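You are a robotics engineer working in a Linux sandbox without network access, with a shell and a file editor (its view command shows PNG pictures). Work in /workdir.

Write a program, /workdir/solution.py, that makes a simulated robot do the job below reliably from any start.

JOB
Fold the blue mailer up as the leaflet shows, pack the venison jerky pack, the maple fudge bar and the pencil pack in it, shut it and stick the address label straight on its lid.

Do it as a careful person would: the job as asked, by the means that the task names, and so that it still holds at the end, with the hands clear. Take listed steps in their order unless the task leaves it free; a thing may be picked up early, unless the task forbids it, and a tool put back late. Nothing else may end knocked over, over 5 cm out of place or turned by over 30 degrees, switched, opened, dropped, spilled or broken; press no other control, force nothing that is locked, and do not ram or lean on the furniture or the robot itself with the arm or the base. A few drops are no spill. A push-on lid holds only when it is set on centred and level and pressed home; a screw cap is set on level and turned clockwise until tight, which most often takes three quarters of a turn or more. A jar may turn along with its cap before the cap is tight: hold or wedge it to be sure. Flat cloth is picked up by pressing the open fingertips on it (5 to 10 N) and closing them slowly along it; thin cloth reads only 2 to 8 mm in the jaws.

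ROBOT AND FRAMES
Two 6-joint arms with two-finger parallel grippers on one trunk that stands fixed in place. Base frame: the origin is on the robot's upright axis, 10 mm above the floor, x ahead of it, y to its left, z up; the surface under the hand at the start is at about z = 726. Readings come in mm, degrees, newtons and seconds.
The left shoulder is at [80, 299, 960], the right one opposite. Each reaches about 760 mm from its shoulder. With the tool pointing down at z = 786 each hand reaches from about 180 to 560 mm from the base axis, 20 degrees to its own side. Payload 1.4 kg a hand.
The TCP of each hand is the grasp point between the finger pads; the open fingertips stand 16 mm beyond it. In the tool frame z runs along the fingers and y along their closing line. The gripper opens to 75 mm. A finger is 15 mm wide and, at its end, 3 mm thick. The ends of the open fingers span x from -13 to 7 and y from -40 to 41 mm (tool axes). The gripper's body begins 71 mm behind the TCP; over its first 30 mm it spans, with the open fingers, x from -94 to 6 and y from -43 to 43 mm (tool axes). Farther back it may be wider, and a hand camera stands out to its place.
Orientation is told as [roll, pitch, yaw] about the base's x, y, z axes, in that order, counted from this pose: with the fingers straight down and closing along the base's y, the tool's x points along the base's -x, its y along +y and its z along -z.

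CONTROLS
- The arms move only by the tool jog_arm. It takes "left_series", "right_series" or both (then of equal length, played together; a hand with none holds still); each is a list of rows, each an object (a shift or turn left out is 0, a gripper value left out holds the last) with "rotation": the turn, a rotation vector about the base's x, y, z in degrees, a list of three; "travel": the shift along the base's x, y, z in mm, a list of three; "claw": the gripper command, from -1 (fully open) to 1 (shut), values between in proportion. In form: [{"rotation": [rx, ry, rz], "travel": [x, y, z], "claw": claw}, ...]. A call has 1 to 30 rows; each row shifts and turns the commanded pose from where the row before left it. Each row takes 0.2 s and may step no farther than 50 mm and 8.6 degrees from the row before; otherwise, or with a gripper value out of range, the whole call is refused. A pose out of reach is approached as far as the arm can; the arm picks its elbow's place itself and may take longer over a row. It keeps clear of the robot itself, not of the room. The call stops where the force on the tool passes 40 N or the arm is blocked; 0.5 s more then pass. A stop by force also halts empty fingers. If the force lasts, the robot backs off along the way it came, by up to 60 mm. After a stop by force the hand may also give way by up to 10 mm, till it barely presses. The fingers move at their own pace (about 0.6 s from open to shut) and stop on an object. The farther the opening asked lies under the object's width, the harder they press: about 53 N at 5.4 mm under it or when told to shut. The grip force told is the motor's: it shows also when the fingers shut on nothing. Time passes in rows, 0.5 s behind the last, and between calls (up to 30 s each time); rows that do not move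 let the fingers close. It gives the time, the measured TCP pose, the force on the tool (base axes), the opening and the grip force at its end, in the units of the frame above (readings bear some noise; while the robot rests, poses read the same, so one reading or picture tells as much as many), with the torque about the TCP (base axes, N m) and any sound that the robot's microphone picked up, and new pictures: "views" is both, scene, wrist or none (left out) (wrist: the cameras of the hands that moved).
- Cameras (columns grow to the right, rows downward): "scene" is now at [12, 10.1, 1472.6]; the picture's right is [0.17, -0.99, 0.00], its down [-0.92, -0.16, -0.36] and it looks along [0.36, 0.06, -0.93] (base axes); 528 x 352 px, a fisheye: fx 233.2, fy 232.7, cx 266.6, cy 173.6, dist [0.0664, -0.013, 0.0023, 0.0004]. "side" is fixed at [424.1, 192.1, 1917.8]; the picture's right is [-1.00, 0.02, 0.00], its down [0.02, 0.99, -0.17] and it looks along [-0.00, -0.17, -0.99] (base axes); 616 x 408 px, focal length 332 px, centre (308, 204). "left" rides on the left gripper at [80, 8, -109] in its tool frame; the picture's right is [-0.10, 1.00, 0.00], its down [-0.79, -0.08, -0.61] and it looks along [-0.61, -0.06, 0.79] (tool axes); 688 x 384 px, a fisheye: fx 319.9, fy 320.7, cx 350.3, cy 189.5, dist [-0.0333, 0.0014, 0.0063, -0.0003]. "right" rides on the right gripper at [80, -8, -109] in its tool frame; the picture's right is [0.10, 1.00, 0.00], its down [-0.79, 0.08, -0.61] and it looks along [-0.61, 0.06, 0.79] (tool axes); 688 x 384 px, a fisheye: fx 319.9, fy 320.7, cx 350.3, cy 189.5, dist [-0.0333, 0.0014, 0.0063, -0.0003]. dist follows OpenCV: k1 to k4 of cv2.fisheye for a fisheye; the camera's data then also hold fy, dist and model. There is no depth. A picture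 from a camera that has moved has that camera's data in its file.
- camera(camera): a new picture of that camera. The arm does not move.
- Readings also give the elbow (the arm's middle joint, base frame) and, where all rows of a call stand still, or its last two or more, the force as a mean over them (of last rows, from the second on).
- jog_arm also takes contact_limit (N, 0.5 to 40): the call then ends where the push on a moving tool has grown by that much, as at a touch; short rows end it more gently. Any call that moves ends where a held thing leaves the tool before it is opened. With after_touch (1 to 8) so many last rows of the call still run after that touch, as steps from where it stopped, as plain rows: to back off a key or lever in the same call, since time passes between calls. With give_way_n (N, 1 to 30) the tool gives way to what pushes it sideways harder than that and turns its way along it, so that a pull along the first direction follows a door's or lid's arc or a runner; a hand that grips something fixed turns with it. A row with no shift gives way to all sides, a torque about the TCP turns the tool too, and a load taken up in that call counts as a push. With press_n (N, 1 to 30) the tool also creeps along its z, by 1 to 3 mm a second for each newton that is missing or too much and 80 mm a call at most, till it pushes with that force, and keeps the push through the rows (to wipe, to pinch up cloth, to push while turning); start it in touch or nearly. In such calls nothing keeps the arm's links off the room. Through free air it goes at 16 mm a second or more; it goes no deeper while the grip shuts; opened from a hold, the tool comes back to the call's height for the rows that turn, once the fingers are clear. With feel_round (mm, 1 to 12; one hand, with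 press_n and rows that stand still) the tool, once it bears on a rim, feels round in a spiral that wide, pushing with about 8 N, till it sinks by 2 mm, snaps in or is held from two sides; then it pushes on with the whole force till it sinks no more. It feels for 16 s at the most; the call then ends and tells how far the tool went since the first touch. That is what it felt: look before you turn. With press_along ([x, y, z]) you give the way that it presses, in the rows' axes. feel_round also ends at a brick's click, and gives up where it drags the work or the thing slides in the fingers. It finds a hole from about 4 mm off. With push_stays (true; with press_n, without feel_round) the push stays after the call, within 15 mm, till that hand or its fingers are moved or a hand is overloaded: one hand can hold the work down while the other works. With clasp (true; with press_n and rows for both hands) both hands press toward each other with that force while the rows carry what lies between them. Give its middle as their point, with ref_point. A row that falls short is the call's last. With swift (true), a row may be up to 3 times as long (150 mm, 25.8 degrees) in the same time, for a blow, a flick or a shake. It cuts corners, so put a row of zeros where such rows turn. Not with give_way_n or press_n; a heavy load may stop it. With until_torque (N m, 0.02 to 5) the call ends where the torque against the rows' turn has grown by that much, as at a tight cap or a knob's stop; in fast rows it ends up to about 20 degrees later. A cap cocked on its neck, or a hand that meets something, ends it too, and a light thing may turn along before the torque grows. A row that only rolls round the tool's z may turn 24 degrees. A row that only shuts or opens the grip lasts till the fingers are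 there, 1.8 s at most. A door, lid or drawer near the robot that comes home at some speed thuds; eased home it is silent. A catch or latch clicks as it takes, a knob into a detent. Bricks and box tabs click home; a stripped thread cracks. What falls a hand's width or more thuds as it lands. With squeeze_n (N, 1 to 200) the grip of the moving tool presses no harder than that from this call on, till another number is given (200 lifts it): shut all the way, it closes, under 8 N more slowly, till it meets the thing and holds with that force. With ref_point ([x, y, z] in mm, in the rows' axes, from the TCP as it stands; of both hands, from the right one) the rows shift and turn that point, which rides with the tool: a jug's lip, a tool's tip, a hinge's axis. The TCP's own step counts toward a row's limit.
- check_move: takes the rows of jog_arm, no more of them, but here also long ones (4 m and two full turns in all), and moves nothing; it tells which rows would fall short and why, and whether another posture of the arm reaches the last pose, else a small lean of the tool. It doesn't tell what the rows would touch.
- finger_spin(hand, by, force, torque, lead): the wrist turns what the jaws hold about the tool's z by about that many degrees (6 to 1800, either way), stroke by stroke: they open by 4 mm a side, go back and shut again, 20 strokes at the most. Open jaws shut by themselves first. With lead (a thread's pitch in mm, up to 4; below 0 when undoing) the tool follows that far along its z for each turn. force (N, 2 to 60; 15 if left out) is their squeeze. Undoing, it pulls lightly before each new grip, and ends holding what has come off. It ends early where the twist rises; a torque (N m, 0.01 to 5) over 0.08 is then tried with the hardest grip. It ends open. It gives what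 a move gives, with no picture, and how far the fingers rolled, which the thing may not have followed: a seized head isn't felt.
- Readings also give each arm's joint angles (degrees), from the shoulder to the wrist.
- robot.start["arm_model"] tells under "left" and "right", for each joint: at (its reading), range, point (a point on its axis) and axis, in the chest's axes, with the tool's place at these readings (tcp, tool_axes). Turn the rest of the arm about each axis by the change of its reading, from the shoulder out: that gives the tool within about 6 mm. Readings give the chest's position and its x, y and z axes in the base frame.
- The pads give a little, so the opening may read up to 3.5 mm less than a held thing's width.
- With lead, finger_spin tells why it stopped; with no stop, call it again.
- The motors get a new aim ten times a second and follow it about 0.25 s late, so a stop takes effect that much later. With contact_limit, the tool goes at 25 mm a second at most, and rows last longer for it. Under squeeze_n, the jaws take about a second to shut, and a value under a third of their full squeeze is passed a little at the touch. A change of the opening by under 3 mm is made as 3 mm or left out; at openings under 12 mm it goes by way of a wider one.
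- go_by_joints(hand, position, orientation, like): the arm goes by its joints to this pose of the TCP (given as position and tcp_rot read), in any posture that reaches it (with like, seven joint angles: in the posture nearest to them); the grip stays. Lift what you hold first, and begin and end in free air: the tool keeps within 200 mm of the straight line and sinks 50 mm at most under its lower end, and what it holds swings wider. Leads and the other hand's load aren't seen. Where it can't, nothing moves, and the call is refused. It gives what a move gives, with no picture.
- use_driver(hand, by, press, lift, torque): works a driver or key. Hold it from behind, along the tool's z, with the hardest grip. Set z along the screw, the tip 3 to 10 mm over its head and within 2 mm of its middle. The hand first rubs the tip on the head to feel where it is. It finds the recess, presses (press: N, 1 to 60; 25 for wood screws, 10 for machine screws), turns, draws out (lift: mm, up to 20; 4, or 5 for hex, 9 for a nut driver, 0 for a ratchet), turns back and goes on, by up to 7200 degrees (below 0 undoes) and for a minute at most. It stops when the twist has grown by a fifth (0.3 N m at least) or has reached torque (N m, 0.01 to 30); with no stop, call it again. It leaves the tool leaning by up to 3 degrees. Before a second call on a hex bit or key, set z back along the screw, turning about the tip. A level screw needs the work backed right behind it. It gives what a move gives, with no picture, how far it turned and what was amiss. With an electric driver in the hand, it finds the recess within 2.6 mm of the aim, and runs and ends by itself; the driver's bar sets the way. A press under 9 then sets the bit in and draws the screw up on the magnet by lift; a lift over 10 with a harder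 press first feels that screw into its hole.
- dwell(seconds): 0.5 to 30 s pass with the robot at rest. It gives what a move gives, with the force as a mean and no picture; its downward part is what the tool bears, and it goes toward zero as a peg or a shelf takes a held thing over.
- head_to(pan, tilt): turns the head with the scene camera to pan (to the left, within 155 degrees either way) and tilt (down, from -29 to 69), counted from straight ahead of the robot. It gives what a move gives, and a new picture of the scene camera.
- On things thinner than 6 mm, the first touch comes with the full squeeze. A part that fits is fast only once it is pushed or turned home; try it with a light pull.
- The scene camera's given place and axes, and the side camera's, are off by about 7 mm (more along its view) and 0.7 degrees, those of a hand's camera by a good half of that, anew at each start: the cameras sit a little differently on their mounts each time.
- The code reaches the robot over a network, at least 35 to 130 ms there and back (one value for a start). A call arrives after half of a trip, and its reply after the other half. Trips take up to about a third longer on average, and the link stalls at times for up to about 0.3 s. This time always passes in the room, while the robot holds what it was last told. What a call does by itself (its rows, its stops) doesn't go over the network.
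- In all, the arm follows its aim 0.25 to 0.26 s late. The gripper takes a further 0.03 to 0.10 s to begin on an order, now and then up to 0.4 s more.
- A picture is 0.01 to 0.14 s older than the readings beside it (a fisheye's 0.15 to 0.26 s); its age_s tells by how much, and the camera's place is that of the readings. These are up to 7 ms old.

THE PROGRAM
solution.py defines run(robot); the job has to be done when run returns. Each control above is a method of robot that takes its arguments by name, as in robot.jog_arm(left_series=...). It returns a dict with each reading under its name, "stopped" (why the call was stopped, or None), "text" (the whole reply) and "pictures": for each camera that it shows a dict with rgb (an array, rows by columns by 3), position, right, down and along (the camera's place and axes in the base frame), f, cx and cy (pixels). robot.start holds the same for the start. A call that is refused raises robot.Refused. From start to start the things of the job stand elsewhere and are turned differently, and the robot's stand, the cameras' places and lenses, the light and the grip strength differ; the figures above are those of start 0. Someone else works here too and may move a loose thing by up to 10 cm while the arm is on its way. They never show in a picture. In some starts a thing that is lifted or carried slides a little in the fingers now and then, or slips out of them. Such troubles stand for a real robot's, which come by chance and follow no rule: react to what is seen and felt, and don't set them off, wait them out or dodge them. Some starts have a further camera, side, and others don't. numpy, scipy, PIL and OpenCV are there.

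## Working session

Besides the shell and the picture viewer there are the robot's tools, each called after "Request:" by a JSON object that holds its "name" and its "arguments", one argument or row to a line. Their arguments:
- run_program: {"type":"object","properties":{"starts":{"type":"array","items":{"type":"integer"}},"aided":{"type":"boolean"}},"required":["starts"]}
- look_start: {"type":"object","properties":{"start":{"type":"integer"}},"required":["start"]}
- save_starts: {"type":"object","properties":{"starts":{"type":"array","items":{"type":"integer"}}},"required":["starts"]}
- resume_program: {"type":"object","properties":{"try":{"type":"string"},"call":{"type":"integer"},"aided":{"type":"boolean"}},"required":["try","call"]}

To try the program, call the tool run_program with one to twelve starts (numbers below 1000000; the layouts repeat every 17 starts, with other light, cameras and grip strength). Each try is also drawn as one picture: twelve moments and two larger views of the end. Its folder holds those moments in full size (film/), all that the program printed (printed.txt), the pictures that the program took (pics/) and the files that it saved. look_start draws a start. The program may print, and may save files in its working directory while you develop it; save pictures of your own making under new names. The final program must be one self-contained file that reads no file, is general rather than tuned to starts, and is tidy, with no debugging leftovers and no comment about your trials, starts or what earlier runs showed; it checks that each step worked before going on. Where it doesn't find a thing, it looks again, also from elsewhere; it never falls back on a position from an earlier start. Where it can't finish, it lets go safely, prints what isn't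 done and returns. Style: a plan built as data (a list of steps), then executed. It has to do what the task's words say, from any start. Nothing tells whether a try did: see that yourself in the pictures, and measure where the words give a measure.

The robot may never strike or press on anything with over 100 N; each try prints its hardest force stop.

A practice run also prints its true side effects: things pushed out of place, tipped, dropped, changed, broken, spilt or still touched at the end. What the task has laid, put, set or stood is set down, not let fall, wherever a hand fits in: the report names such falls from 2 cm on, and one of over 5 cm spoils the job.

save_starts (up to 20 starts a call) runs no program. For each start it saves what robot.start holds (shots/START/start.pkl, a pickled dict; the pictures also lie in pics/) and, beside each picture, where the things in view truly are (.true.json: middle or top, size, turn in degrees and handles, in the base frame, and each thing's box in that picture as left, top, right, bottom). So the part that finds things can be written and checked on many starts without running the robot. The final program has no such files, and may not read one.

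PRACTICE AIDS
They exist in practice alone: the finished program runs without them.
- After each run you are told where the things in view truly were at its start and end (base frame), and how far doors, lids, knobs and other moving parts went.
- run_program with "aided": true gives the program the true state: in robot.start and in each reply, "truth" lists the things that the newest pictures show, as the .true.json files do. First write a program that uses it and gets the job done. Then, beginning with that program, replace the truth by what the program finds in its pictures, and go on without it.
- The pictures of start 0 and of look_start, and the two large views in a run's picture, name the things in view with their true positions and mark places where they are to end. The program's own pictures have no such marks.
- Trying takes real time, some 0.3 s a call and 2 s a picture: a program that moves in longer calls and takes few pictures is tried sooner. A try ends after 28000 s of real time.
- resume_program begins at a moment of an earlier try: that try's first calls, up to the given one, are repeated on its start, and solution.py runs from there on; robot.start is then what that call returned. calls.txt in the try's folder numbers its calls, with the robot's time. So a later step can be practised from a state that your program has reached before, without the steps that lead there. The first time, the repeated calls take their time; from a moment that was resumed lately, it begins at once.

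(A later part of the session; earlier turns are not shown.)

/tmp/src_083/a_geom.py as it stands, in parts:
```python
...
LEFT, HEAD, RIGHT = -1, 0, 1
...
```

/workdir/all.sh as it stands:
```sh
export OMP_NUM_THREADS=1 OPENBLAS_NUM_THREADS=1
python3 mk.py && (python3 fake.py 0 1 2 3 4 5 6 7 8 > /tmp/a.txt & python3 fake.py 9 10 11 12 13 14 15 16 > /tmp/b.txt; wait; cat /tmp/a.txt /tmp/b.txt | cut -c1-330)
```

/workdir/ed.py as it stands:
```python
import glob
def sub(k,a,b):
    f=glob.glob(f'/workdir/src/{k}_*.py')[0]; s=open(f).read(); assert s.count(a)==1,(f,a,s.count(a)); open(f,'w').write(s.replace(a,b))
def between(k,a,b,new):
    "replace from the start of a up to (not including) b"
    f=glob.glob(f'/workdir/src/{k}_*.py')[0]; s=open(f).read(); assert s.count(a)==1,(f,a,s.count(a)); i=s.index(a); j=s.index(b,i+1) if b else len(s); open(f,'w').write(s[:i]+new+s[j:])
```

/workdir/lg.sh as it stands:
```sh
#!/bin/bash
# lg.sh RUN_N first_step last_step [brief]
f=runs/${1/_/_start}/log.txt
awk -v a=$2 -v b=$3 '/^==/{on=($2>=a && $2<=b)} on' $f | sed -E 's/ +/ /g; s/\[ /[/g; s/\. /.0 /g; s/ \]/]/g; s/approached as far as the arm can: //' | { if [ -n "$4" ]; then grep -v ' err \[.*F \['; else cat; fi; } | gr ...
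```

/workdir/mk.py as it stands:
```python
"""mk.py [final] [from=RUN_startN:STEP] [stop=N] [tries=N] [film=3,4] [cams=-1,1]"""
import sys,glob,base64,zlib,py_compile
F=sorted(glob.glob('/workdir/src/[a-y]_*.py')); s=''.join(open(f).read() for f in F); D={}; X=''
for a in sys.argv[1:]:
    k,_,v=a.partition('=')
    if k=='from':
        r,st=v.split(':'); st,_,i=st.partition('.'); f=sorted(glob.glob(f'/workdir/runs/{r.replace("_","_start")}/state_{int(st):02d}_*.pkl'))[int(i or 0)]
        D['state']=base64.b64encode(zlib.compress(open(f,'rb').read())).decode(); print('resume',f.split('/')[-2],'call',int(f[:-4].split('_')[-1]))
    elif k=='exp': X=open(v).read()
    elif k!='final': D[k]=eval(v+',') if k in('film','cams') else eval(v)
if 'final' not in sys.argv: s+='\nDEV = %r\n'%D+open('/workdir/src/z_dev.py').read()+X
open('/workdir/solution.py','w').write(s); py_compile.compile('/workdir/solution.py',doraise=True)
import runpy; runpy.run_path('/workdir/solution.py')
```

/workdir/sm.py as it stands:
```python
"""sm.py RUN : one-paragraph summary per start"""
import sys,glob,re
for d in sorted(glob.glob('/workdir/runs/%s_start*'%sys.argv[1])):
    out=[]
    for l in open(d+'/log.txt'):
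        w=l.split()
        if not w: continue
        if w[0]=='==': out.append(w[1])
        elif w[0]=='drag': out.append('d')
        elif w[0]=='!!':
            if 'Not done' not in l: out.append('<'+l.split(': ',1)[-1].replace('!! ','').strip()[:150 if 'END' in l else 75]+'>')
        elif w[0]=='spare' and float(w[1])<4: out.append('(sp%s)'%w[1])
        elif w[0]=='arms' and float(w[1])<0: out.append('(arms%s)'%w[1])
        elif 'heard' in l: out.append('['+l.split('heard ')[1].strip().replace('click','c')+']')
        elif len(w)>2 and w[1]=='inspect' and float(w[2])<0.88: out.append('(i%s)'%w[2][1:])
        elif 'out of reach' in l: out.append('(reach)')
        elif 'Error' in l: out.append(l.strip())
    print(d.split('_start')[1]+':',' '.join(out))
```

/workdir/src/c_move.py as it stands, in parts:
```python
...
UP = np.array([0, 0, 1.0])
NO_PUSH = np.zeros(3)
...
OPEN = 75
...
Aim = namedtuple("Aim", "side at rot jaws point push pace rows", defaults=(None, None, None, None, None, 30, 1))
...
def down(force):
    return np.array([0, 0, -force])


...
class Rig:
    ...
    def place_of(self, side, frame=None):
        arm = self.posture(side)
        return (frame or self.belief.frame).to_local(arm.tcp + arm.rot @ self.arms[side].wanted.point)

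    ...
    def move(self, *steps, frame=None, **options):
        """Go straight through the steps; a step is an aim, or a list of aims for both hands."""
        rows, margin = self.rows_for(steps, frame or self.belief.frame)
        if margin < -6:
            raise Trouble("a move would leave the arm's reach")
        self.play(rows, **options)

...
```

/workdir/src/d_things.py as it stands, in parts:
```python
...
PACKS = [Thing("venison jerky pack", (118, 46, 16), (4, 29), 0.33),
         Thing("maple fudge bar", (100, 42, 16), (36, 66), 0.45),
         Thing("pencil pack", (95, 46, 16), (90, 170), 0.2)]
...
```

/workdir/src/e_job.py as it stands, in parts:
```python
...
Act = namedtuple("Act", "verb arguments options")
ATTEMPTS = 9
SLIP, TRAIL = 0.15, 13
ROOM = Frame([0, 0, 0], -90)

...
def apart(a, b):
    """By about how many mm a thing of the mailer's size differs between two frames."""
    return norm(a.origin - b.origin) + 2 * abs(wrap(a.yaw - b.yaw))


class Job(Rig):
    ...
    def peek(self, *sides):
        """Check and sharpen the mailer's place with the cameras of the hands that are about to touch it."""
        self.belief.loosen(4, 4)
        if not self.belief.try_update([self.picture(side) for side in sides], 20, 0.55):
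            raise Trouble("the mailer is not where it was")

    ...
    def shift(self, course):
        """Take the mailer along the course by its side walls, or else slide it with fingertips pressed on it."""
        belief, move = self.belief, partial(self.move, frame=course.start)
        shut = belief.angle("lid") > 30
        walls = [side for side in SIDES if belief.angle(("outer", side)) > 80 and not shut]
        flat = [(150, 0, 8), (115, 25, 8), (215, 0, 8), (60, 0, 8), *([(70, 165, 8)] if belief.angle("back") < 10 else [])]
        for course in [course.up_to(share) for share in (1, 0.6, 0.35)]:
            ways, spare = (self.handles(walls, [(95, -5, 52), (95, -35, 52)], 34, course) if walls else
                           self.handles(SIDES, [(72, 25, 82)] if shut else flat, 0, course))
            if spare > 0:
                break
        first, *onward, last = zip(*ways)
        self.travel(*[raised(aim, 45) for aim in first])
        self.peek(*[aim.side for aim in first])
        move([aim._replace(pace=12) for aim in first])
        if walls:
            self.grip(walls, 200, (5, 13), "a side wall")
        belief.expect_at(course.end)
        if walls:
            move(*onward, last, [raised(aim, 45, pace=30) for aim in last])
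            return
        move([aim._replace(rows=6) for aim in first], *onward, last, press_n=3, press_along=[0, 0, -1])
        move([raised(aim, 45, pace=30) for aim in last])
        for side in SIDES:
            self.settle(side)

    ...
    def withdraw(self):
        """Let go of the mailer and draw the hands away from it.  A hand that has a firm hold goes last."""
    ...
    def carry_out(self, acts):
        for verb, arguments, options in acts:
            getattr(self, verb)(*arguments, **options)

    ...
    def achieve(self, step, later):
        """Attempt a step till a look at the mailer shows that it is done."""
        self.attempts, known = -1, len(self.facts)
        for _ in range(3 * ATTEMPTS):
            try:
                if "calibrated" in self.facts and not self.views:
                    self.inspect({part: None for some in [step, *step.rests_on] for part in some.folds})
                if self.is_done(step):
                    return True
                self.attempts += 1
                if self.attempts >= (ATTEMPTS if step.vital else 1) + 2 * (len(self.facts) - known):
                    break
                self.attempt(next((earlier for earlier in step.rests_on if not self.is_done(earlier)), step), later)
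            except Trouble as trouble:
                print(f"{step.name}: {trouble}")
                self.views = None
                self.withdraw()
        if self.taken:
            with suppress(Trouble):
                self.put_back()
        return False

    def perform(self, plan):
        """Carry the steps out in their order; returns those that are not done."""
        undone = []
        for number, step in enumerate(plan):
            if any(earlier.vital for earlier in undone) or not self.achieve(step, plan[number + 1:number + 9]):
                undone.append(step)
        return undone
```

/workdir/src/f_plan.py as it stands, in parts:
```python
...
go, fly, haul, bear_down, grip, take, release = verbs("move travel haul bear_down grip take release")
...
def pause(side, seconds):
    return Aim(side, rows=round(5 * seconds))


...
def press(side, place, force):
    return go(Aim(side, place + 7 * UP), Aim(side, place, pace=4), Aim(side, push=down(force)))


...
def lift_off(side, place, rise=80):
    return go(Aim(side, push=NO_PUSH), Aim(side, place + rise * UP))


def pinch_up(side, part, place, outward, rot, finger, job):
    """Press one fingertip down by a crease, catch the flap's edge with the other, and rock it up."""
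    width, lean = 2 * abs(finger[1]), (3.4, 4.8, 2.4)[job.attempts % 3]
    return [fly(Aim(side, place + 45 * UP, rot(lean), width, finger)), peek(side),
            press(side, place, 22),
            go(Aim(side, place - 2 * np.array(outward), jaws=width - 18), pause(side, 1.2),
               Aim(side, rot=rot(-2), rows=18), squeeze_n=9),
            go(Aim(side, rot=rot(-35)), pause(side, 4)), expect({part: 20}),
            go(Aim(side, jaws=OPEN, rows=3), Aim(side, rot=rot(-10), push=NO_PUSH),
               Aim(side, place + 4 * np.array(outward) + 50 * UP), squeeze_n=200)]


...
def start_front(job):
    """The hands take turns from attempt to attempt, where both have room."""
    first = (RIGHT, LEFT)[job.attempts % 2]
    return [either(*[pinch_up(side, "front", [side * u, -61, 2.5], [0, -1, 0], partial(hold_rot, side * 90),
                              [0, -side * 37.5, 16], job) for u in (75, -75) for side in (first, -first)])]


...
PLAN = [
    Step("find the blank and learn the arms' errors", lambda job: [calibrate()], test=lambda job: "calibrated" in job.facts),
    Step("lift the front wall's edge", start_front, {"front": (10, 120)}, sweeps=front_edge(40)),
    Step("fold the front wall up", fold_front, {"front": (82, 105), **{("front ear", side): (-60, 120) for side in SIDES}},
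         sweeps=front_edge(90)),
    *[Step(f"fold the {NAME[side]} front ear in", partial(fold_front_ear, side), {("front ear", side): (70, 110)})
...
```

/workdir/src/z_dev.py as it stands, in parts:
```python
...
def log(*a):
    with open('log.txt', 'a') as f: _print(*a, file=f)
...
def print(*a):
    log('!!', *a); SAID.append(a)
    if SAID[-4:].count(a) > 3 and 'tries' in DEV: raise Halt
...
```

```bash
cd /workdir && cat > /tmp/e1.py <<'E'
from ed import *
sub('e','''            if spare > 0:
                break
        first,''','''            if spare > 0 and (walls or apart(course.start, course.end) < 150):  # a long slide strays too far
                break
        first,''')
E
PYTHONPATH=. python3 /tmp/e1.py; cat > exp/t1.py <<'E'
def experiment(job):
    side=RIGHT; place=np.array([75,-61,2.5]); out=np.array([0,-1,0.]); rot=partial(hold_rot,90); finger=[0,-37.5,16]
    global log
    L=log; log=lambda *a:None
    for lean,force,pre,sq in [(3.4,22,0,9),(2.4,22,0,9),(1.4,22,0,9),(3.4,22,1,9),(2.4,22,1,9),(4.4,22,1,9),(3.4,17,1,7),(2.4,17,1,7),(3.4,22,2,9),(2.4,22,2,9),(4.4,22,2,9),(1.4,22,2,9)]:
        o=[]; fw=lambda:job.T['blue mailer front wall']['now']; pos=lambda:-job.place_of(side)[1]-59
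        try:
            job.carry_out([fly(Aim(side, place + 45 * UP, rot(lean), 75, finger)), peek(side)])
            job.move(Aim(side, place + 7 * UP), Aim(side, place, pace=4)); o+=[pos(),job.place_of(side)[2]]
            if pre==1: job.move(Aim(side,push=down(6),rows=2)); o+=[pos()]
            if pre==2: job.move(Aim(side,push=down(4),rows=2),Aim(side,place-4*out,rows=3)); o+=[pos()]
            job.move(Aim(side, push=down(force))); o+=[pos(),job.arms[side].force[2]]
            job.move(Aim(side, place - (2+2*(pre==2)) * out, jaws=57), pause(side, 1.2), Aim(side, rot=rot(-2), rows=18), squeeze_n=sq); o+=[pos(),job.arms[side].opening,fw()]
            job.move(Aim(side, rot=rot(-14))); o+=[job.arms[side].opening,fw()]
            job.move(Aim(side, jaws=OPEN, rows=2), Aim(side, rot=rot(-5), push=NO_PUSH), Aim(side, place + 4 * out + 50 * UP), squeeze_n=200)
            if fw()>1:
                job.carry_out([go(Aim(side,place+[0,-40,30],rot(-10))),press(side,place+[0,-40,0],6),go(pause(side,6)),lift_off(side,place+[0,-40,0],45)])
        except Trouble as t:
            L(str(t)[:80]); job.withdraw()
        L(lean,force,pre,sq,np.round(o,1),'rest',fw(),job.T['blue mailer']['centre'])
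E
python3 mk.py from=084_1019:1.1 exp=exp/t1.py
```

```text
resume 084_start1019 call 91
```

Request:
{"name": "resume_program", "arguments": {
  "try": "084_start1019",
  "call": 91,
  "aided": true
}}

```text
start 1019: the program ran to its end; ended at 382 s after 123 calls; force stops 0; side effects: none; picture: runs/085_start1019/film.png
truly, at the start (base frame, mm): blue mailer middle [315.0, -69.0, 727.0], turned -73.0 degrees; venison jerky pack middle [536.0, 314.0, 738.0], turned 75.0 degrees; blue mailer inside top [319.0, -68.0, 729.0], turned -73.0 degrees; maple fudge bar middle [460.0, 337.0, 738.0], turned 73.0 degrees; pencil pack middle [383.0, 360.0, 738.0], turned 71.0 degrees; address label middle [352.0, -402.0, 801.0], turned -104.0 degrees; blue mailer back wall middle [406.0, -41.0, 727.0], turned to -0.0 degrees (shut 90.0, open 0.0); blue mailer front wall middle [224.0, -98.0, 727.0], turned to 0.0 degrees (shut 90.0, open 0.0); blue mailer left inner wall middle [251.0, 135.0, 727.0], turned to 0.0 degrees (shut 90.0, open 0.0); blue mailer left back ear middle [369.0, 75.0, 727.0], turned to 0.0 degrees (shut 90.0, open 0.0); blue mailer right outer wall middle [355.0, -198.0, 727.0], turned to -0.0 degrees (shut 90.0, open 0.0); blue mailer left wall top middle [263.0, 98.0, 727.0], turned to 0.0 degrees (shut 90.0, open 0.0); blue mailer right back ear middle [441.0, -157.0, 727.0], turned to 0.0 degrees (shut 90.0, open 0.0); blue mailer left lid wing middle [462.0, 96.0, 727.0], turned to 0.0 degrees (shut 90.0, open 0.0); blue mailer left outer wall middle [275.0, 60.0, 727.0], turned to -0.0 degrees (shut 90.0, open 0.0); blue mailer right front ear middle [261.0, -213.0, 727.0], turned to -0.0 degrees (shut 90.0,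 open 0.0)
truly, at the end (base frame, mm): blue mailer middle [339.0, -51.0, 727.0], turned -68.0 degrees; venison jerky pack middle [536.0, 314.0, 738.0], turned 75.0 degrees; blue mailer inside top [343.0, -50.0, 729.0], turned -68.0 degrees; maple fudge bar middle [460.0, 337.0, 738.0], turned 73.0 degrees; pencil pack middle [383.0, 360.0, 738.0], turned 71.0 degrees; address label middle [352.0, -402.0, 801.0], turned -104.0 degrees; blue mailer right front ear middle [299.0, -199.0, 728.0], turned to 0.3 degrees (shut 90.0, open 0.0); blue mailer front wall middle [251.0, -88.0, 728.0], turned to 1.7 degrees (shut 90.0, open 0.0); blue mailer right outer wall middle [391.0, -176.0, 727.0], turned to 0.1 degrees (shut 90.0, open 0.0); blue mailer right wall top middle [406.0, -213.0, 727.0], turned to 0.0 degrees (shut 90.0, open 0.0); blue mailer right inner wall middle [421.0, -249.0, 727.0], turned to -0.0 degrees (shut 90.0, open 0.0); blue mailer left front ear middle [206.0, 25.0, 728.0], turned to 0.1 degrees (shut 90.0, open 0.0); blue mailer right back ear middle [473.0, -127.0, 727.0], turned to 0.1 degrees (shut 90.0, open 0.0); blue mailer back wall middle [428.0, -15.0, 727.0], turned to -0.2 degrees (shut 90.0, open 0.0); treat tray middle [460.0, 337.0, 730.0], turned 73.0 degrees; blue mailer left outer wall middle [288.0, 73.0, 727.0], turned to 0.0 degrees (shut 90.0, open 0.0)
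truly, parts that move: blue mailer back wall turns from 90 (shut) to 0 (open) degrees: -0 at the start, -0.2 to -0 on the way, -0.2 at the end; blue mailer front wall turns from 90 (shut) to 0 (open) degrees: 0 at the start, 0 to 17.1 on the way, 1.7 at the end; blue mailer left inner wall turns from 90 (shut) to 0 (open) degrees: 0 at the start, 0 to 0 on the way, -0 at the end; blue mailer left back ear turns from 90 (shut) to 0 (open) degrees: 0 at the start, 0 to 0 on the way, 0 at the end; blue mailer right outer wall turns from 90 (shut) to 0 (open) degrees: -0 at the start, -0 to 0.1 on the way, 0.1 at the end; blue mailer left wall top turns from 90 (shut) to 0 (open) degrees: 0 at the start, 0 to 0.1 on the way, 0.1 at the end; blue mailer right back ear turns from 90 (shut) to 0 (open) degrees: 0 at the start, 0 to 0.1 on the way, 0.1 at the end; blue mailer left lid wing turns from 90 (shut) to 0 (open) degrees: 0 at the start, 0 to 0 on the way, 0 at the end
```

```bash
cd /workdir && cat runs/085*/log.txt | cut -c1-200
```

```text
3.4 22 0 9 [ 2.4  3.4  5.7 27.1  4.4 58.1  0.  58.1  0. ] rest 0.0 [349.0, -42.0, 727.0]
2.4 22 0 9 [ 2.3  3.1  6.  18.8  1.7 66.3  3.9 66.3 15.6] rest 0.3 [348.0, -43.0, 727.0]
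1.4 22 0 9 [ 3.1  2.4  4.5 20.6  0.9 67.5  3.3 67.5 15.5] rest 0.1 [347.0, -43.0, 727.0]
3.4 22 1 9 [ 5.7  3.2  5.5  8.  27.   5.  60.5  4.7 58.1  0.1] rest 0.1 [346.0, -44.0, 727.0]
2.4 22 1 9 [ 3.2  2.   4.   6.7 19.2  2.9 65.1  4.5 65.1 16.2] rest 0.1 [345.0, -45.0, 727.0]
4.4 22 1 9 [ 4.5  4.2  5.7  6.6 27.9 10.1 55.8  0.1 55.8  0.1] rest 0.1 [346.0, -46.0, 727.0]
3.4 17 1 7 [ 4.4  3.3  4.4  7.  23.   5.1 57.7  0.1 57.7  0.1] rest 0.1 [345.0, -47.0, 727.0]
2.4 17 1 7 [ 4.8  2.1  5.   7.  17.1  3.2 65.5  4.4 65.1 16. ] rest 0.5 [344.0, -48.0, 727.0]
3.4 22 2 9 [ 4.2  3.3  3.1  6.1 25.8  3.9 64.   4.6 64.  17.1] rest 1.0 [343.0, -49.0, 727.0]
a pose was out of reach
2.4 22 2 9 [ 3.6  3.7  1.4  2.4 19.7  0.4 68.6  5.  68.6 16.9] rest 1.2 [343.0, -49.0, 727.0]
a pose was out of reach
4.4 22 2 9 [ 4.   3.7  3.5  6.3 29.   6.4 63.2  5.9 63.2 17.1] rest 1.6 [340.0, -51.0, 727.0]
1.4 22 2 9 [ 2.7  3.8  2.5  4.4 25.5  0.4 65.1  3.4 59.7  0.1] rest 1.7 [339.0, -51.0, 727.0]
```

```bash
cd /workdir && cat > /tmp/e1.py <<'E'
from ed import *
between('f','def pinch_up(','            go(Aim(side, rot=rot(-35))','''def pinch_up(side, part, place, outward, rot, finger, job, creep=0):
    """Press one fingertip down by a crease, catch the flap's edge with the other, and rock it up.
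    Where the flap nearly fills the jaws, they land with room to its edge and creep toward the crease."""
    width, lean, outward = 2 * abs(finger[1]), (3.4, 4.5, 2.4)[job.attempts % 3], np.array(outward)
    creeping = [press(side, place, 4), go(Aim(side, place - creep * outward, rows=3), Aim(side, push=down(22)))]
    return [fly(Aim(side, place + 45 * UP, rot(lean), width, finger)), peek(side),
            *(creeping if creep else [press(side, place, 22)]),
            go(Aim(side, place - max(creep, 2) * outward, jaws=width - 18), pause(side, 1.2),
               Aim(side, rot=rot(-2), rows=18), squeeze_n=9),
''')
sub('f','place + 4 * np.array(outward) + 50 * UP','place + 4 * outward + 50 * UP')
sub('f','[0, -side * 37.5, 16], job) for u in','[0, -side * 37.5, 16], job, creep=4) for u in')
sub('e','''            except Trouble as trouble:
                print(''','''            except (Trouble, *UNREADABLE) as trouble:
                print(''')
sub('e','''ATTEMPTS = 9
''','''ATTEMPTS = 9
UNREADABLE = ValueError, IndexError, cv2.error  # raised by a picture that lacks what is looked for
''')
E
PYTHONPATH=. python3 /tmp/e1.py; bash all.sh | grep -v "Not done" | uniq | sed -E 's/ calls.*cpu//; s/ <(9|11) 1[0-9]>//g' | cut -c1-250
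```

```text
0 30  3:(368,45,-84) 9:(390,-5,-85H) 16:(423,22,-85)
1 41  3:(342,-88,-101) 3:(352,-86,-100) 9:(355,-91,-92H) 11:(413,-44,-100) 21:(414,-44,-71)
2 51  1:(368,-118,-106) 4:(354,-114,-104) 7:(356,-59,-77) 9:(366,-120,-88H) 11:(410,-73,-100) 21:(412,-73,-70)
3 26  3:(376,26,-87) 16:(417,-7,-90) 21:(432,-1,-79)
4 15  13:(0,0,PULL)
5 23  4:(350,22,-89) 16:(419,22,-86)
6 54  1:(356,-61,-132) 3:(325,-99,-93) 4:(318,-104,-107) 9:(355,-126,-94H) 11:(405,-85,-99) 16:(421,19,-86) 21:(422,19,-74)
7 32  3:(356,-62,-95) 9:(382,-64,-121H) 11:(413,-26,-101) 21:(445,-16,-84)
8 50  1:(382,-36,-125) 3:(333,-82,-102) 6:(316,-70,-96) 9:(374,-96,-114H) 11:(408,16,-100) 21:(414,19,-80)
9 21  4:(403,-19,-90) 15:(0,0,PULL) <16 18>
10 36  1:(399,-27,-93) 9:(406,-28,-110H) 11:(414,-30,-101) 21:(415,-30,-72)
11 18  16:(418,-5,-90)
12 68  1:(306,-113,-119) 1:(303,-116,-120) 2:(320,-123,-122) 3:(285,-123,-78) 4:(290,-121,-112) 9:(382,-163,-122H) 11:(412,-81,-101) 21:(412,-82,-65)
13 32  1:(352,-91,-102) 11:(409,-82,-100) 21:(409,-82,-70)
14 28  4:(373,-63,-97) 9:(364,-76,-89H) 16:(422,19,-86)
15 15  15:(0,0,PULL)
16 39  1:(345,-46,-64) 4:(346,-6,-93) 11:(401,-6,-98) 16:(417,-6,-90)
```

```bash
cd /workdir && sed -n 1,210p src/b_see.py
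```

```text
# ---------------------------------------------------------------- pictures

MAP_PITCH = 4.0
MAP = np.dstack(np.meshgrid(np.arange(100, 900, MAP_PITCH), np.arange(-720, 720, MAP_PITCH), 0, indexing="ij"))


def grown(mask, pixels):
    """The mask grown by so many pixels, or shrunk where that is negative."""
    kernel = cv2.getStructuringElement(cv2.MORPH_ELLIPSE, (2 * abs(pixels) + 1,) * 2)
    return (cv2.dilate if pixels > 0 else cv2.erode)(np.uint8(mask), kernel) > 0


class View:
    """One picture, with the camera's place as far as it is known."""

    def __init__(self, side, picture, reading=None, push=None, cast=1.0):
        self.side, self.picture, self.reading, self.push = side, picture, reading, push
        gains = np.array([cast, 1, 1 / cast])
        self.rgb = cv2.GaussianBlur(np.float32(np.minimum(picture["rgb"] * gains, 255 * gains.min())), (0, 0), 0.6)
        red, blue = self.rgb[..., 0], self.rgb[..., 2]
        self.contrast = blue - red
        self.blueness = self.contrast / (blue + red + 20)
        self.focal = np.array([picture["f"], picture.get("fy", picture["f"])])
        self.centre = np.array([picture["cx"], picture["cy"]])
        self.lens = np.r_[picture["dist"][::-1], 1]
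        self.wobble = np.zeros(6)
        self.eye, self.axes = given_pose(picture)

    def project(self, points):
        local = (points - self.eye) @ self.axes
        radius = norm(local[..., :2]) + 1e-9
        angle = np.minimum(np.arctan2(radius, local[..., 2]), 1.6)
        return self.centre + self.focal * local[..., :2] * (angle * np.polyval(self.lens, angle ** 2) / radius)[..., None]

    def rays(self, pixels):
        flat = (pixels - self.centre) / self.focal
        table = np.linspace(0, 1.6, 200)
        angle = np.interp(norm(flat), table * np.polyval(self.lens, table ** 2), table)[..., None]
        return np.concatenate([unit(flat) * np.sin(angle), np.cos(angle)], axis=-1) @ self.axes.T

    def on_level(self, pixels, z):
        rays = self.rays(pixels)
        return self.eye + rays * (z - self.eye[2]) / np.minimum(rays[..., 2:], -1e-3)

    def sample(self, image, pixels):
        return map_coordinates(image, [pixels[..., 1], pixels[..., 0]], order=1, mode="nearest")

    def mask_robot(self, balls):
        """Mark the pixels that show the room and not the robot, and of those the card's."""
        rows, columns = self.contrast.shape
        pixels = np.dstack(np.meshgrid(np.arange(1.5, columns, 4), np.arange(1.5, rows, 4)))
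        rays = self.rays(pixels)
        centres = balls[:, :3] - self.eye
        far = norm(centres) > balls[:, 3] + 30
        cones = np.sqrt(1 - (balls[far, 3] / norm(centres[far])) ** 2)
        clear = (rays @ unit(centres[far]).T < cones).all(-1) & (norm(pixels - self.centre) < columns / 2)
        if self.eye[2] > PLATE[1, 2]:
            clear &= self.on_level(pixels, PLATE[1, 2])[..., 0] > PLATE[1, 0] + 10
        self.clear = np.kron(cv2.erode(np.uint8(clear), np.ones((3, 3))), np.ones((4, 4))) > 0
        _, patches, stats, _ = cv2.connectedComponentsWithStats(np.uint8(self.blueness > 0.19))
        areas = np.r_[0, stats[1:, cv2.CC_STAT_AREA]]
        self.card = (areas > areas.max() / 12)[patches] & self.clear

    def shows(self, points):
        pixels = self.project(points)
        framed = ((pixels > 5) & (pixels < np.array(self.clear.shape[::-1]) - 6)).all(-1)
        return framed & (self.sample(np.uint8(self.clear), pixels) > 0)

    def colour_cast(self):
        """The gain of red over blue that gives the card its usual colour."""
        blue = self.blueness[self.card]
        return float(np.exp(np.arctanh(np.median(blue)) - np.arctanh(0.33))) if len(blue) > 2000 else 1.0

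    def from_above(self, image, z):
        """The image as a map of the level z, and where the map is valid."""
        points = MAP + [0, 0, z]
        return cv2.remap(image, np.float32(self.project(points)), None, cv2.INTER_LINEAR), self.shows(points)

    def outline_mask(self, rots, offsets):
        mask = np.zeros(self.contrast.shape, np.uint8)
        for panel, rot, offset in zip(PANELS.values(), rots, offsets):
            corners = self.project(offset + panel.outline @ rot[:, :2].T)
            cv2.fillPoly(mask, [np.int32(corners * 16)], 1, shift=4)
        return mask > 0

    def expected_blue(self, rots, offsets):
        covered = np.zeros(self.contrast.shape, np.uint8)
        for part, corners in COVERS.items():
            pixels = self.project(offsets[PARTS.index(part)] + corners @ rots[PARTS.index(part)].T)
            cv2.fillConvexPoly(covered, cv2.convexHull(np.int32(pixels)), 1)
        return self.outline_mask(rots, offsets) & self.clear & (self.card | (covered == 0))

    def match_edges(self, rots, offsets, reach):
        """Look up to `reach` pixels across each visible card edge for where the blue ends.

        Returns the samples' numbers, their places, the pixels gained per mm of their
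        shift, and the pixels to the edge found (NaN where there is none).
        """
        rot = rots[EDGE_PANEL]
        middle = offsets[EDGE_PANEL] + np.einsum("nij,nj->ni", rot, EDGE_POINT)
        outward = np.einsum("nij,nj->ni", rot, EDGE_NORMAL)
        sight = unit(middle - self.eye)
        facing = -(sight * rot[:, :, 2]).sum(1)
        across = unit(np.cross(sight, np.cross(rot[:, :, 2], outward))) * np.sign(facing)[:, None]
        face = rot[:, :, 2] * np.sign(facing)[:, None]
        points = middle + CARD / 2 * np.where(EDGE_CUT[:, None], face, across)
        pixels = self.project(points)
        slope = np.stack([self.project(points + step) - pixels for step in np.eye(3)], axis=-1)
        along = np.einsum("nij,nj->ni", slope, np.cross(rot[:, :, 2], outward))
        normal = unit(along[:, ::-1] * [1, -1])
        normal *= np.sign(np.einsum("ni,nij,nj->n", normal, slope, across))[:, None]
        gain = np.einsum("ni,nij->nj", normal, slope)
        scale = norm(gain)

        def depth_at(pixels_out):
            return card_depth(self.eye, unit(middle + across * (pixels_out / scale)[:, None] - self.eye), rots, offsets)

        rim = -CARD * scale * (face * across).sum(1) * EDGE_CUT
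        free = np.isinf(depth_at(0.5 * scale)) & np.isinf(depth_at(CARD * scale + 2))
        on_card = ~free & (rim > 0.9) & (depth_at(0 * scale) > norm(middle - self.eye) - 4)
        backed = np.isfinite(depth_at(-np.maximum(rim, 0) / 2 - 3))
        index = np.flatnonzero((free | on_card) & backed & self.shows(points))

        steps = np.arange(-reach - 3, reach + 3.1, 0.5)
        line = pixels[index, None] + steps[:, None] * normal[index, None]
        blueness = self.sample(self.blueness, line)
        fall = -np.gradient(self.sample(self.contrast, line), axis=1)
        before, peak, after = fall[:, 5:-7], fall[:, 6:-6], fall[:, 7:-5]
        inner, outer = blueness[:, 1:-11], np.minimum(blueness[:, 8:-4], blueness[:, 10:-2])
        limit = np.where(free[index, None], 0.3 * inner, inner - 0.12)
        valid = (inner > 0.17) & (outer < limit) & (peak > 1.5) & (peak >= before) & (peak > after)
        places = steps[6:-6] + 0.25 * (before - after) / np.minimum(before - 2 * peak + after, -1e-3)
        places += np.where(free, 0, np.hypot(rim / 2, 0.9) - rim / 2)[index, None]
        best = np.where(valid, abs(places), np.inf).argmin(1)
        found = np.where(valid.any(1), places[np.arange(len(index)), best], np.nan)
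        return index, points[index], gain[index], found


def given_pose(picture):
    axes = Rotation.from_matrix(np.array([picture["right"], picture["down"], picture["along"]]).T)
    return np.array(picture["position"], float), axes.as_matrix()


# ---------------------------------------------------------------- what is where

class Belief:
    """A Kalman filter over the errors of arms and cameras and the state of the mailer.

    Each camera has 28 entries: the 21 errors of its arm (see error_terms), the shift
    and turn of its mount and the bias of its edges.  They are followed by the
    mailer's x, y, z and yaw and by the angles of its creases.
    """
    CAMERA = 28
    POSE = 3 * CAMERA
    CREASES = POSE + 4
    SIZE = CREASES + len(PARTS) - 1
    WOBBLE = np.array([0.8, 0.8, 0.8, 0.18, 0.18, 0.18])

    def __init__(self, mounts):
        self.mounts = mounts
        self.mean = np.r_[np.zeros(self.POSE), 360, 0, 735, -90, np.zeros(len(PARTS) - 1)]
        hand = np.r_[0.4, 0.4, 0.7, 3.5, 1.2, 2.5, 0.01, 0.02, 0.06, 0.15, 0.3, 0.2, 0.01, 0.01, 0.01, 0.08, 0.08, 0.08,
                     4, 4, 3, 3, 3, 6, 0.5, 0.5, 0.5, 0.2]
        head = np.r_[np.ones(21), 6, 6, 12, 0.7, 0.7, 0.7, 0.2]
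        spread = np.diag(np.r_[hand, head, hand, 30, 30, 30, 5, np.full(len(PARTS) - 1, 0.05)])
        for side in SIDES:
            first = self.CAMERA * (side + 1)
            self.mean[first + 6:first + 18] = 0, 0.04, 0.11, 0.22, 0.1, 0.1, 0, 0, 0, 0.08, 0.07, 0.05
            spread[first + 18:first + 21, first:first + 6] = -jacobian(forward(side, MID_POSTURE))[:3] * hand[:6]
        self.cov = spread @ spread.T

    @property
    def frame(self):
        return Frame(self.mean[self.POSE:self.POSE + 3], self.mean[self.POSE + 3])

    @property
    def table(self):
        return self.mean[self.POSE + 2]

    def slot(self, part):
        return self.CREASES + PARTS.index(part) - 1

    def angle(self, part):
        return self.mean[self.slot(part)]

    def poses(self):
        return panel_poses(self.frame, self.mean[self.CREASES:])

    def assume(self, slot, value, doubt):
        self.mean[slot] = value
        self.cov[slot, :] = self.cov[:, slot] = 0
        self.cov[slot, slot] = doubt ** 2

    def expect(self, part, angle, doubt):
        self.assume(self.slot(part), angle, doubt)

    def expect_at(self, frame, doubt=8.0):
        for k, value, scale in ((0, frame.origin[0], 1), (1, frame.origin[1], 1), (3, frame.yaw, 0.4)):
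            self.assume(self.POSE + k, value, doubt * scale)

    def loosen(self, place, angle):
        self.expect_at(self.frame, place)
        for part in PARTS[1:]:
            self.expect(part, self.angle(part), angle if abs(self.angle(part)) > 3 else 0.5)

    def fix_errors(self):
        for slot in [*range(self.POSE), self.POSE + 2]:
            self.assume(slot, self.mean[slot], 1e-3)
```

```bash
cd /workdir && cat > exp/t1.py <<'E'
def experiment(job):
    play=job.play; done={}
    def P(rows,**k):
        rows=list(rows)
        if job.taken and job.taken[0] in PACKS and len(rows)>3:
            i=PACKS.index(job.taken[0]); done[i]=done.get(i,0)+1; s=job.taken[1].side
            if done[i]==(1,2,2)[i]:
                n=int(len(rows)*(0.8,0.55,1)[i]); play(rows[:n],**k); w=job.arms[s].wanted; log('!! DROP')
                play([{s:w._replace(jaws=60)}]*2+[{s:w}]); return play(rows[n:],**k)
        play(rows,**k)
    job.play=P
    for step in job.perform(PLAN[13:]): print('Not done:', step.name)
E
python3 mk.py from=084_1013:13 exp=exp/t1.py stop=17
```

```text
resume 084_start1013 call 286
```

Request:
{"name": "resume_program", "arguments": {
  "try": "084_start1013",
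  "call": 286,
  "aided": true
}}

```text
start 1013: the program ran to its end; ended at 577 s after 0 calls; force stops 0; side effects: none; picture: runs/086_start1013/film.png
truly, at the start (base frame, mm): blue mailer middle [439.0, -34.0, 731.0], turned -80.0 degrees; venison jerky pack middle [525.0, 415.0, 741.0], turned 120.0 degrees; blue mailer inside top [443.0, -33.0, 732.0], turned -80.0 degrees; maple fudge bar middle [454.0, 378.0, 741.0], turned 118.0 degrees; pencil pack middle [383.0, 341.0, 741.0], turned 116.0 degrees; address label middle [376.0, -412.0, 804.0], turned -98.0 degrees; label feeder middle [416.0, -418.0, 767.0], turned -98.0 degrees; blue mailer left inner wall middle [404.0, 177.0, 731.0], turned to 0.0 degrees (shut 90.0, open 0.0); blue mailer left wall top middle [410.0, 139.0, 731.0], turned to 0.0 degrees (shut 90.0, open 0.0); blue mailer left front ear middle [326.0, 70.0, 731.0], turned to -0.0 degrees (shut 90.0, open 0.0); blue mailer left outer wall middle [417.0, 99.0, 731.0], turned to -0.0 degrees (shut 90.0, open 0.0); treat tray middle [454.0, 378.0, 734.0], turned 118.0 degrees; blue mailer right inner wall middle [475.0, -245.0, 731.0], turned to 0.0 degrees (shut 90.0, open 0.0); blue mailer right front ear middle [367.0, -169.0, 731.0], turned to -0.0 degrees (shut 90.0, open 0.0); blue mailer left back ear middle [512.0, 102.0, 731.0], turned to 0.0 degrees (shut 90.0, open 0.0); blue mailer right wall top middle [469.0, -206.0, 731.0], turned to 0.0 degrees (shut 90.0, open 0.0)
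truly, at the end (base frame, mm): blue mailer middle [413.0, -27.0, 731.0], turned -99.0 degrees; venison jerky pack middle [525.0, 415.0, 741.0], turned 120.0 degrees; blue mailer inside top [417.0, -28.0, 732.0], turned -99.0 degrees; maple fudge bar middle [454.0, 378.0, 741.0], turned 118.0 degrees; pencil pack middle [383.0, 341.0, 741.0], turned 116.0 degrees; address label middle [376.0, -412.0, 804.0], turned -98.0 degrees; label feeder middle [416.0, -418.0, 767.0], turned -98.0 degrees; blue mailer right lid wing middle [454.0, -150.0, 861.0], turned to -0.4 degrees (shut 90.0, open 0.0); treat tray middle [454.0, 378.0, 734.0], turned 118.0 degrees; blue mailer left lid wing middle [492.0, 75.0, 861.0], turned to -1.4 degrees (shut 90.0, open 0.0); blue mailer left wall top middle [429.0, 67.0, 804.0], turned to 90.9 degrees (shut 90.0, open 0.0); blue mailer right wall top middle [398.0, -121.0, 804.0], turned to 92.6 degrees (shut 90.0, open 0.0); blue mailer left front ear middle [396.0, 72.0, 766.0], turned to 89.5 degrees (shut 90.0, open 0.0); blue mailer right outer wall middle [397.0, -124.0, 767.0], turned to 89.6 degrees (shut 90.0, open 0.0); blue mailer left outer wall middle [430.0, 70.0, 767.0], turned to 89.6 degrees (shut 90.0, open 0.0); blue mailer right back ear middle [430.0, -126.0, 766.0], turned to 89.5 degrees (shut 90.0, open 0.0)
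truly, parts that move: blue mailer left inner wall turns from 90 (shut) to 0 (open) degrees: 0 at the start, 0 to 110.4 on the way, 88.5 at the end; blue mailer left wall top turns from 90 (shut) to 0 (open) degrees: 0 at the start, 0 to 92.7 on the way, 90.9 at the end; blue mailer left front ear turns from 90 (shut) to 0 (open) degrees: -0 at the start, -34.5 to 143.5 on the way, 89.5 at the end; blue mailer left outer wall turns from 90 (shut) to 0 (open) degrees: -0 at the start, -0 to 90.3 on the way, 89.6 at the end; blue mailer right inner wall turns from 90 (shut) to 0 (open) degrees: 0 at the start, 0 to 105.8 on the way, 86.8 at the end; blue mailer right front ear turns from 90 (shut) to 0 (open) degrees: -0 at the start, -34.5 to 143.6 on the way, 89.5 at the end; blue mailer left back ear turns from 90 (shut) to 0 (open) degrees: 0 at the start, 0 to 146.3 on the way, 89.9 at the end; blue mailer right wall top turns from 90 (shut) to 0 (open) degrees: 0 at the start, 0 to 99.2 on the way, 92.6 at the end
CRASHED, see log.txt
```

```bash
cd /workdir && python3 sm.py 086; ./lg.sh 086_1013 13 16 b | grep -v -E "peek|spare" | cut -c1-130 | head -90
```

```text
1013: AttributeError: Can't get local object 'experiment.<locals>.P'
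```

```bash
cd /workdir && sed -i 's/    job.play=P/    Job.play=lambda self,rows,**k:P(rows,**k)/' exp/t1.py && python3 mk.py from=084_1013:13 exp=exp/t1.py stop=17
```

```text
resume 084_start1013 call 286
```

Request:
{"name": "resume_program", "arguments": {
  "try": "084_start1013",
  "call": 286,
  "aided": true
}}

```text
start 1013: the program ran to its end; ended at 871 s after 147 calls; force stops 0; side effects: camp pencils was dropped, not set down; pencil pack was let fall 9 cm into its place; picture: runs/087_start1013/film.png
truly, at the start (base frame, mm): blue mailer middle [439.0, -34.0, 731.0], turned -80.0 degrees; venison jerky pack middle [525.0, 415.0, 741.0], turned 120.0 degrees; blue mailer inside top [443.0, -33.0, 732.0], turned -80.0 degrees; maple fudge bar middle [454.0, 378.0, 741.0], turned 118.0 degrees; pencil pack middle [383.0, 341.0, 741.0], turned 116.0 degrees; address label middle [376.0, -412.0, 804.0], turned -98.0 degrees; label feeder middle [416.0, -418.0, 767.0], turned -98.0 degrees; blue mailer left inner wall middle [404.0, 177.0, 731.0], turned to 0.0 degrees (shut 90.0, open 0.0); blue mailer left wall top middle [410.0, 139.0, 731.0], turned to 0.0 degrees (shut 90.0, open 0.0); blue mailer left front ear middle [326.0, 70.0, 731.0], turned to -0.0 degrees (shut 90.0, open 0.0); blue mailer left outer wall middle [417.0, 99.0, 731.0], turned to -0.0 degrees (shut 90.0, open 0.0); treat tray middle [454.0, 378.0, 734.0], turned 118.0 degrees; blue mailer right inner wall middle [475.0, -245.0, 731.0], turned to 0.0 degrees (shut 90.0, open 0.0); blue mailer right front ear middle [367.0, -169.0, 731.0], turned to -0.0 degrees (shut 90.0, open 0.0); blue mailer left back ear middle [512.0, 102.0, 731.0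], turned to 0.0 degrees (shut 90.0, open 0.0); blue mailer right wall top middle [469.0, -206.0, 731.0], turned to 0.0 degrees (shut 90.0, open 0.0)
truly, at the end (base frame, mm): blue mailer middle [422.0, -12.0, 731.0], turned -90.0 degrees; venison jerky pack middle [430.0, -6.0, 740.0], turned -91.0 degrees; blue mailer inside top [426.0, -12.0, 732.0], turned -90.0 degrees; maple fudge bar middle [429.0, -11.0, 756.0], turned -91.0 degrees; pencil pack middle [380.0, 7.0, 757.0], turned -90.0 degrees; address label middle [376.0, -412.0, 804.0], turned -98.0 degrees; label feeder middle [416.0, -418.0, 767.0], turned -98.0 degrees; treat tray middle [454.0, 378.0, 734.0], turned 118.0 degrees; blue mailer right wall top middle [421.0, -107.0, 804.0], turned to 91.5 degrees (shut 90.0, open 0.0); blue mailer left wall top middle [423.0, 84.0, 804.0], turned to 90.1 degrees (shut 90.0, open 0.0); blue mailer right lid wing middle [416.0, -99.0, 798.0], turned to 88.8 degrees (shut 90.0, open 0.0); blue mailer left lid wing middle [417.0, 76.0, 799.0], turned to 88.8 degrees (shut 90.0, open 0.0); blue mailer right outer wall middle [421.0, -110.0, 767.0], turned to 89.6 degrees (shut 90.0, open 0.0); blue mailer right inner wall middle [421.0, -103.0, 768.0], turned to 87.9 degrees (shut 90.0, open 0.0); blue mailer left outer wall middle [423.0, 87.0, 767.0], turned to 89.6 degrees (shut 90.0, open 0.0); blue mailer tuck flap middle [341.0, -11.0, 855.0], turned to 1.6 degrees (shut 90.0, open 0.0)
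truly, parts that move: blue mailer left inner wall turns from 90 (shut) to 0 (open) degrees: 0 at the start, 0 to 89.3 on the way, 89.3 at the end; blue mailer left wall top turns from 90 (shut) to 0 (open) degrees: 0 at the start, 0 to 91.1 on the way, 90.1 at the end; blue mailer left front ear turns from 90 (shut) to 0 (open) degrees: -0 at the start, -0 to 89.5 on the way, 89.5 at the end; blue mailer left outer wall turns from 90 (shut) to 0 (open) degrees: -0 at the start, -0 to 89.7 on the way, 89.6 at the end; blue mailer right inner wall turns from 90 (shut) to 0 (open) degrees: 0 at the start, 0 to 87.9 on the way, 87.9 at the end; blue mailer right front ear turns from 90 (shut) to 0 (open) degrees: -0 at the start, -0 to 89.6 on the way, 89.5 at the end; blue mailer left back ear turns from 90 (shut) to 0 (open) degrees: 0 at the start, 0 to 89.5 on the way, 89.5 at the end; blue mailer right wall top turns from 90 (shut) to 0 (open) degrees: 0 at the start, 0 to 92.6 on the way, 91.5 at the end
```

```bash
cd /workdir && python3 sm.py 087; ./lg.sh 087_1013 13 16 b | grep -v -E "peek|spare" | cut -c1-130 | head -90
```

```text
1013: 13 <DROP> <the left hand does not hold the venison jerky pack> 13 14 <DROP> <the left hand does not hold the maple fudge bar> 14 <the maple fudge bar is not where it was> 14 15 <DROP> <the left hand does not hold the pencil pack> 16 d (i.87) 17 <halt>
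== 13 pack the venison jerky pack call 286 t577
 288 spot venis l [-5.3 2.8 -0.8]
 290 spot venis l [-4.4 0.4 -1.0]
 292 veni[526, 416, 741] y120 t0
 294 veni[521, 424, 794] y119 t0
!! DROP
 295 veni[522, 425, 741] y119 t0
!! pack the venison jerky pack: the left hand does not hold the venison jerky pack
 305 inspect 0.94 [409.7 -27.0 728.1 -99.7] err [-3.3 0.0 -1.9 -0.7] riw 90/87 fit 0.93
== 13 pack the venison jerky pack call 305 t608
 307 spot venis l [-4.7 3.1 0.4]
 309 spot venis l [-4.7 2.2 -0.2]
 313 veni[530, 410, 850] y120 t0
 314 veni[405, 29, 878] y-86 t14
 315 veni[399, 1, 862] y-100 t12
 318 veni[421, -22, 745] y-100 t12
 319 veni[422, -23, 740] y-100 t0
 320 veni[420, -22, 740] y-100 t0 blue[411, -27, 731] y-100 t0
 326 inspect 0.93 [407.7 -26.4 728.1 -99.7] err [-3.3 0.6 -1.9 0.3] riw 90/87 fit 0.93
== 14 pack the maple fudge bar call 326 t648
 328 spot maple l [-4.4 3.0 -0.4]
 330 spot maple l [-4.6 2.0 -0.6]
 334 mapl[463, 362, 852] y118 t0
 335 mapl[322, 82, 889] y-17 t28
!! DROP
 336 mapl[329, 117, 737] y-23 t180 veni[421, -22, 740] y-100 t0 blue[412, -27, 731] y-100 t0
!! pack the maple fudge bar: the left hand does not hold the maple fudge bar
 345 inspect 0.93 [408.4 -26.4 728.1 -99.8] err [-3.6 0.6 -1.9 0.2] riw 90/87 fit 0.93
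== 14 pack the maple fudge bar call 345 t687
 347 spot maple l None
 350 spot venis s [-2.4 0.8 -1.5]
 350 spot maple s [-5.8 -0.6 0.4]
 350 spot penci s [-2.6 0.3 -1.5]
 350 spot addre s [-2.7 -0.9 0.1]
!! pack the maple fudge bar: the maple fudge bar is not where it was
 358 inspect 0.93 [408.3 -26.2 728.1 -99.8] err [-3.7 0.8 -1.9 0.2] lfe 93/90 riw 90/87 fit 0.93
== 14 pack the maple fudge bar call 358 t717
 360 spot maple l [-4.1 1.5 -0.5]
 362 spot maple l [-4.0 1.0 -0.6]
 364 mapl[330, 120, 737] y-24 t180
 366 mapl[314, 125, 846] y-24 t180
 367 mapl[399, -7, 859] y-100 t169
 370 mapl[418, -27, 760] y-100 t169
 371 mapl[419, -27, 756] y-100 t180
 378 inspect 0.93 [408.3 -26.3 728.1 -99.7] err [-3.7 0.7 -1.9 0.3] lfe 93/90 riw 90/87 fit 0.94
== 15 pack the pencil pack call 378 t746
 380 spot penci l [-4.2 3.3 -0.6]
 382 spot penci l [-4.3 2.0 -0.6]
 384 penc[382, 340, 741] y116 t0
 386 penc[392, 326, 849] y116 t0
 387 penc[402, -5, 862] y-99 t12
!! DROP
 389 penc[402, -6, 772] y-100 t0
!! pack the pencil pack: the left hand does not hold the pencil pack
 397 inspect 0.92 [408.4 -26.3 728.1 -99.8] err [-3.6 0.7 -1.9 0.2] lfe 93/90 riw 90/87 fit 0.94
== 16 lead the lid's wings into the box call 397 t786
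 drag to [416.4 -9.5 728.1] -90 bow [0.0 0.0 0.]
 403 blue[412, -26, 731] y-100 t0
 405 penc[377, 8, 756] y-90 t113 mapl[426, -9, 756] y-90 t180 veni[427, -4, 740] y-90 t0 blue[419, -10, 731] y-90 t0
 411 inspect 0.87 [415.7 -9.2 728.1 -90.2] err [-3.3 0.8 -1.9 -0.2] lfe 93/90 fit 0.93
 417 penc[377, 8, 757] y-90 t113 mapl[426, -10, 756] y-90 t180 veni[426, -5, 740] y-90 t0 blue[418, -10, 731] y-90 t0
 418 veni[427, -5, 740] y-90 t0
 419 penc[378, 7, 757] y-90 t113 mapl[427, -10, 756] y-90 t180 blue[419, -11, 731] y-90 t0 rlw=93 llw=91 tf=-3
 arms 17
 421 penc[380, 6, 757] y-90 t113 mapl[429, -12, 757] y-91 t180 veni[430, -7, 741] y-91 t0 blue[422, -12, 731] y-90 t0 l=44
 422 mapl[429, -12, 756] y-91 t180 veni[430, -7, 740] y-91 t0 rlw=88
 423 penc[380, 7, 757] y-90 t113 mapl[429, -11, 756] y-91 t180 veni[430, -6, 740] y-91 t0
 424 tf=0 llw=88
 425 tf=3 l=87
 427 l=68
 433 inspect 0.94 [418.0 -11.0 728.1 -90.7] err [-4.0 1.0 -1.9 -0.7] lfe 93/90 fit 0.88
```

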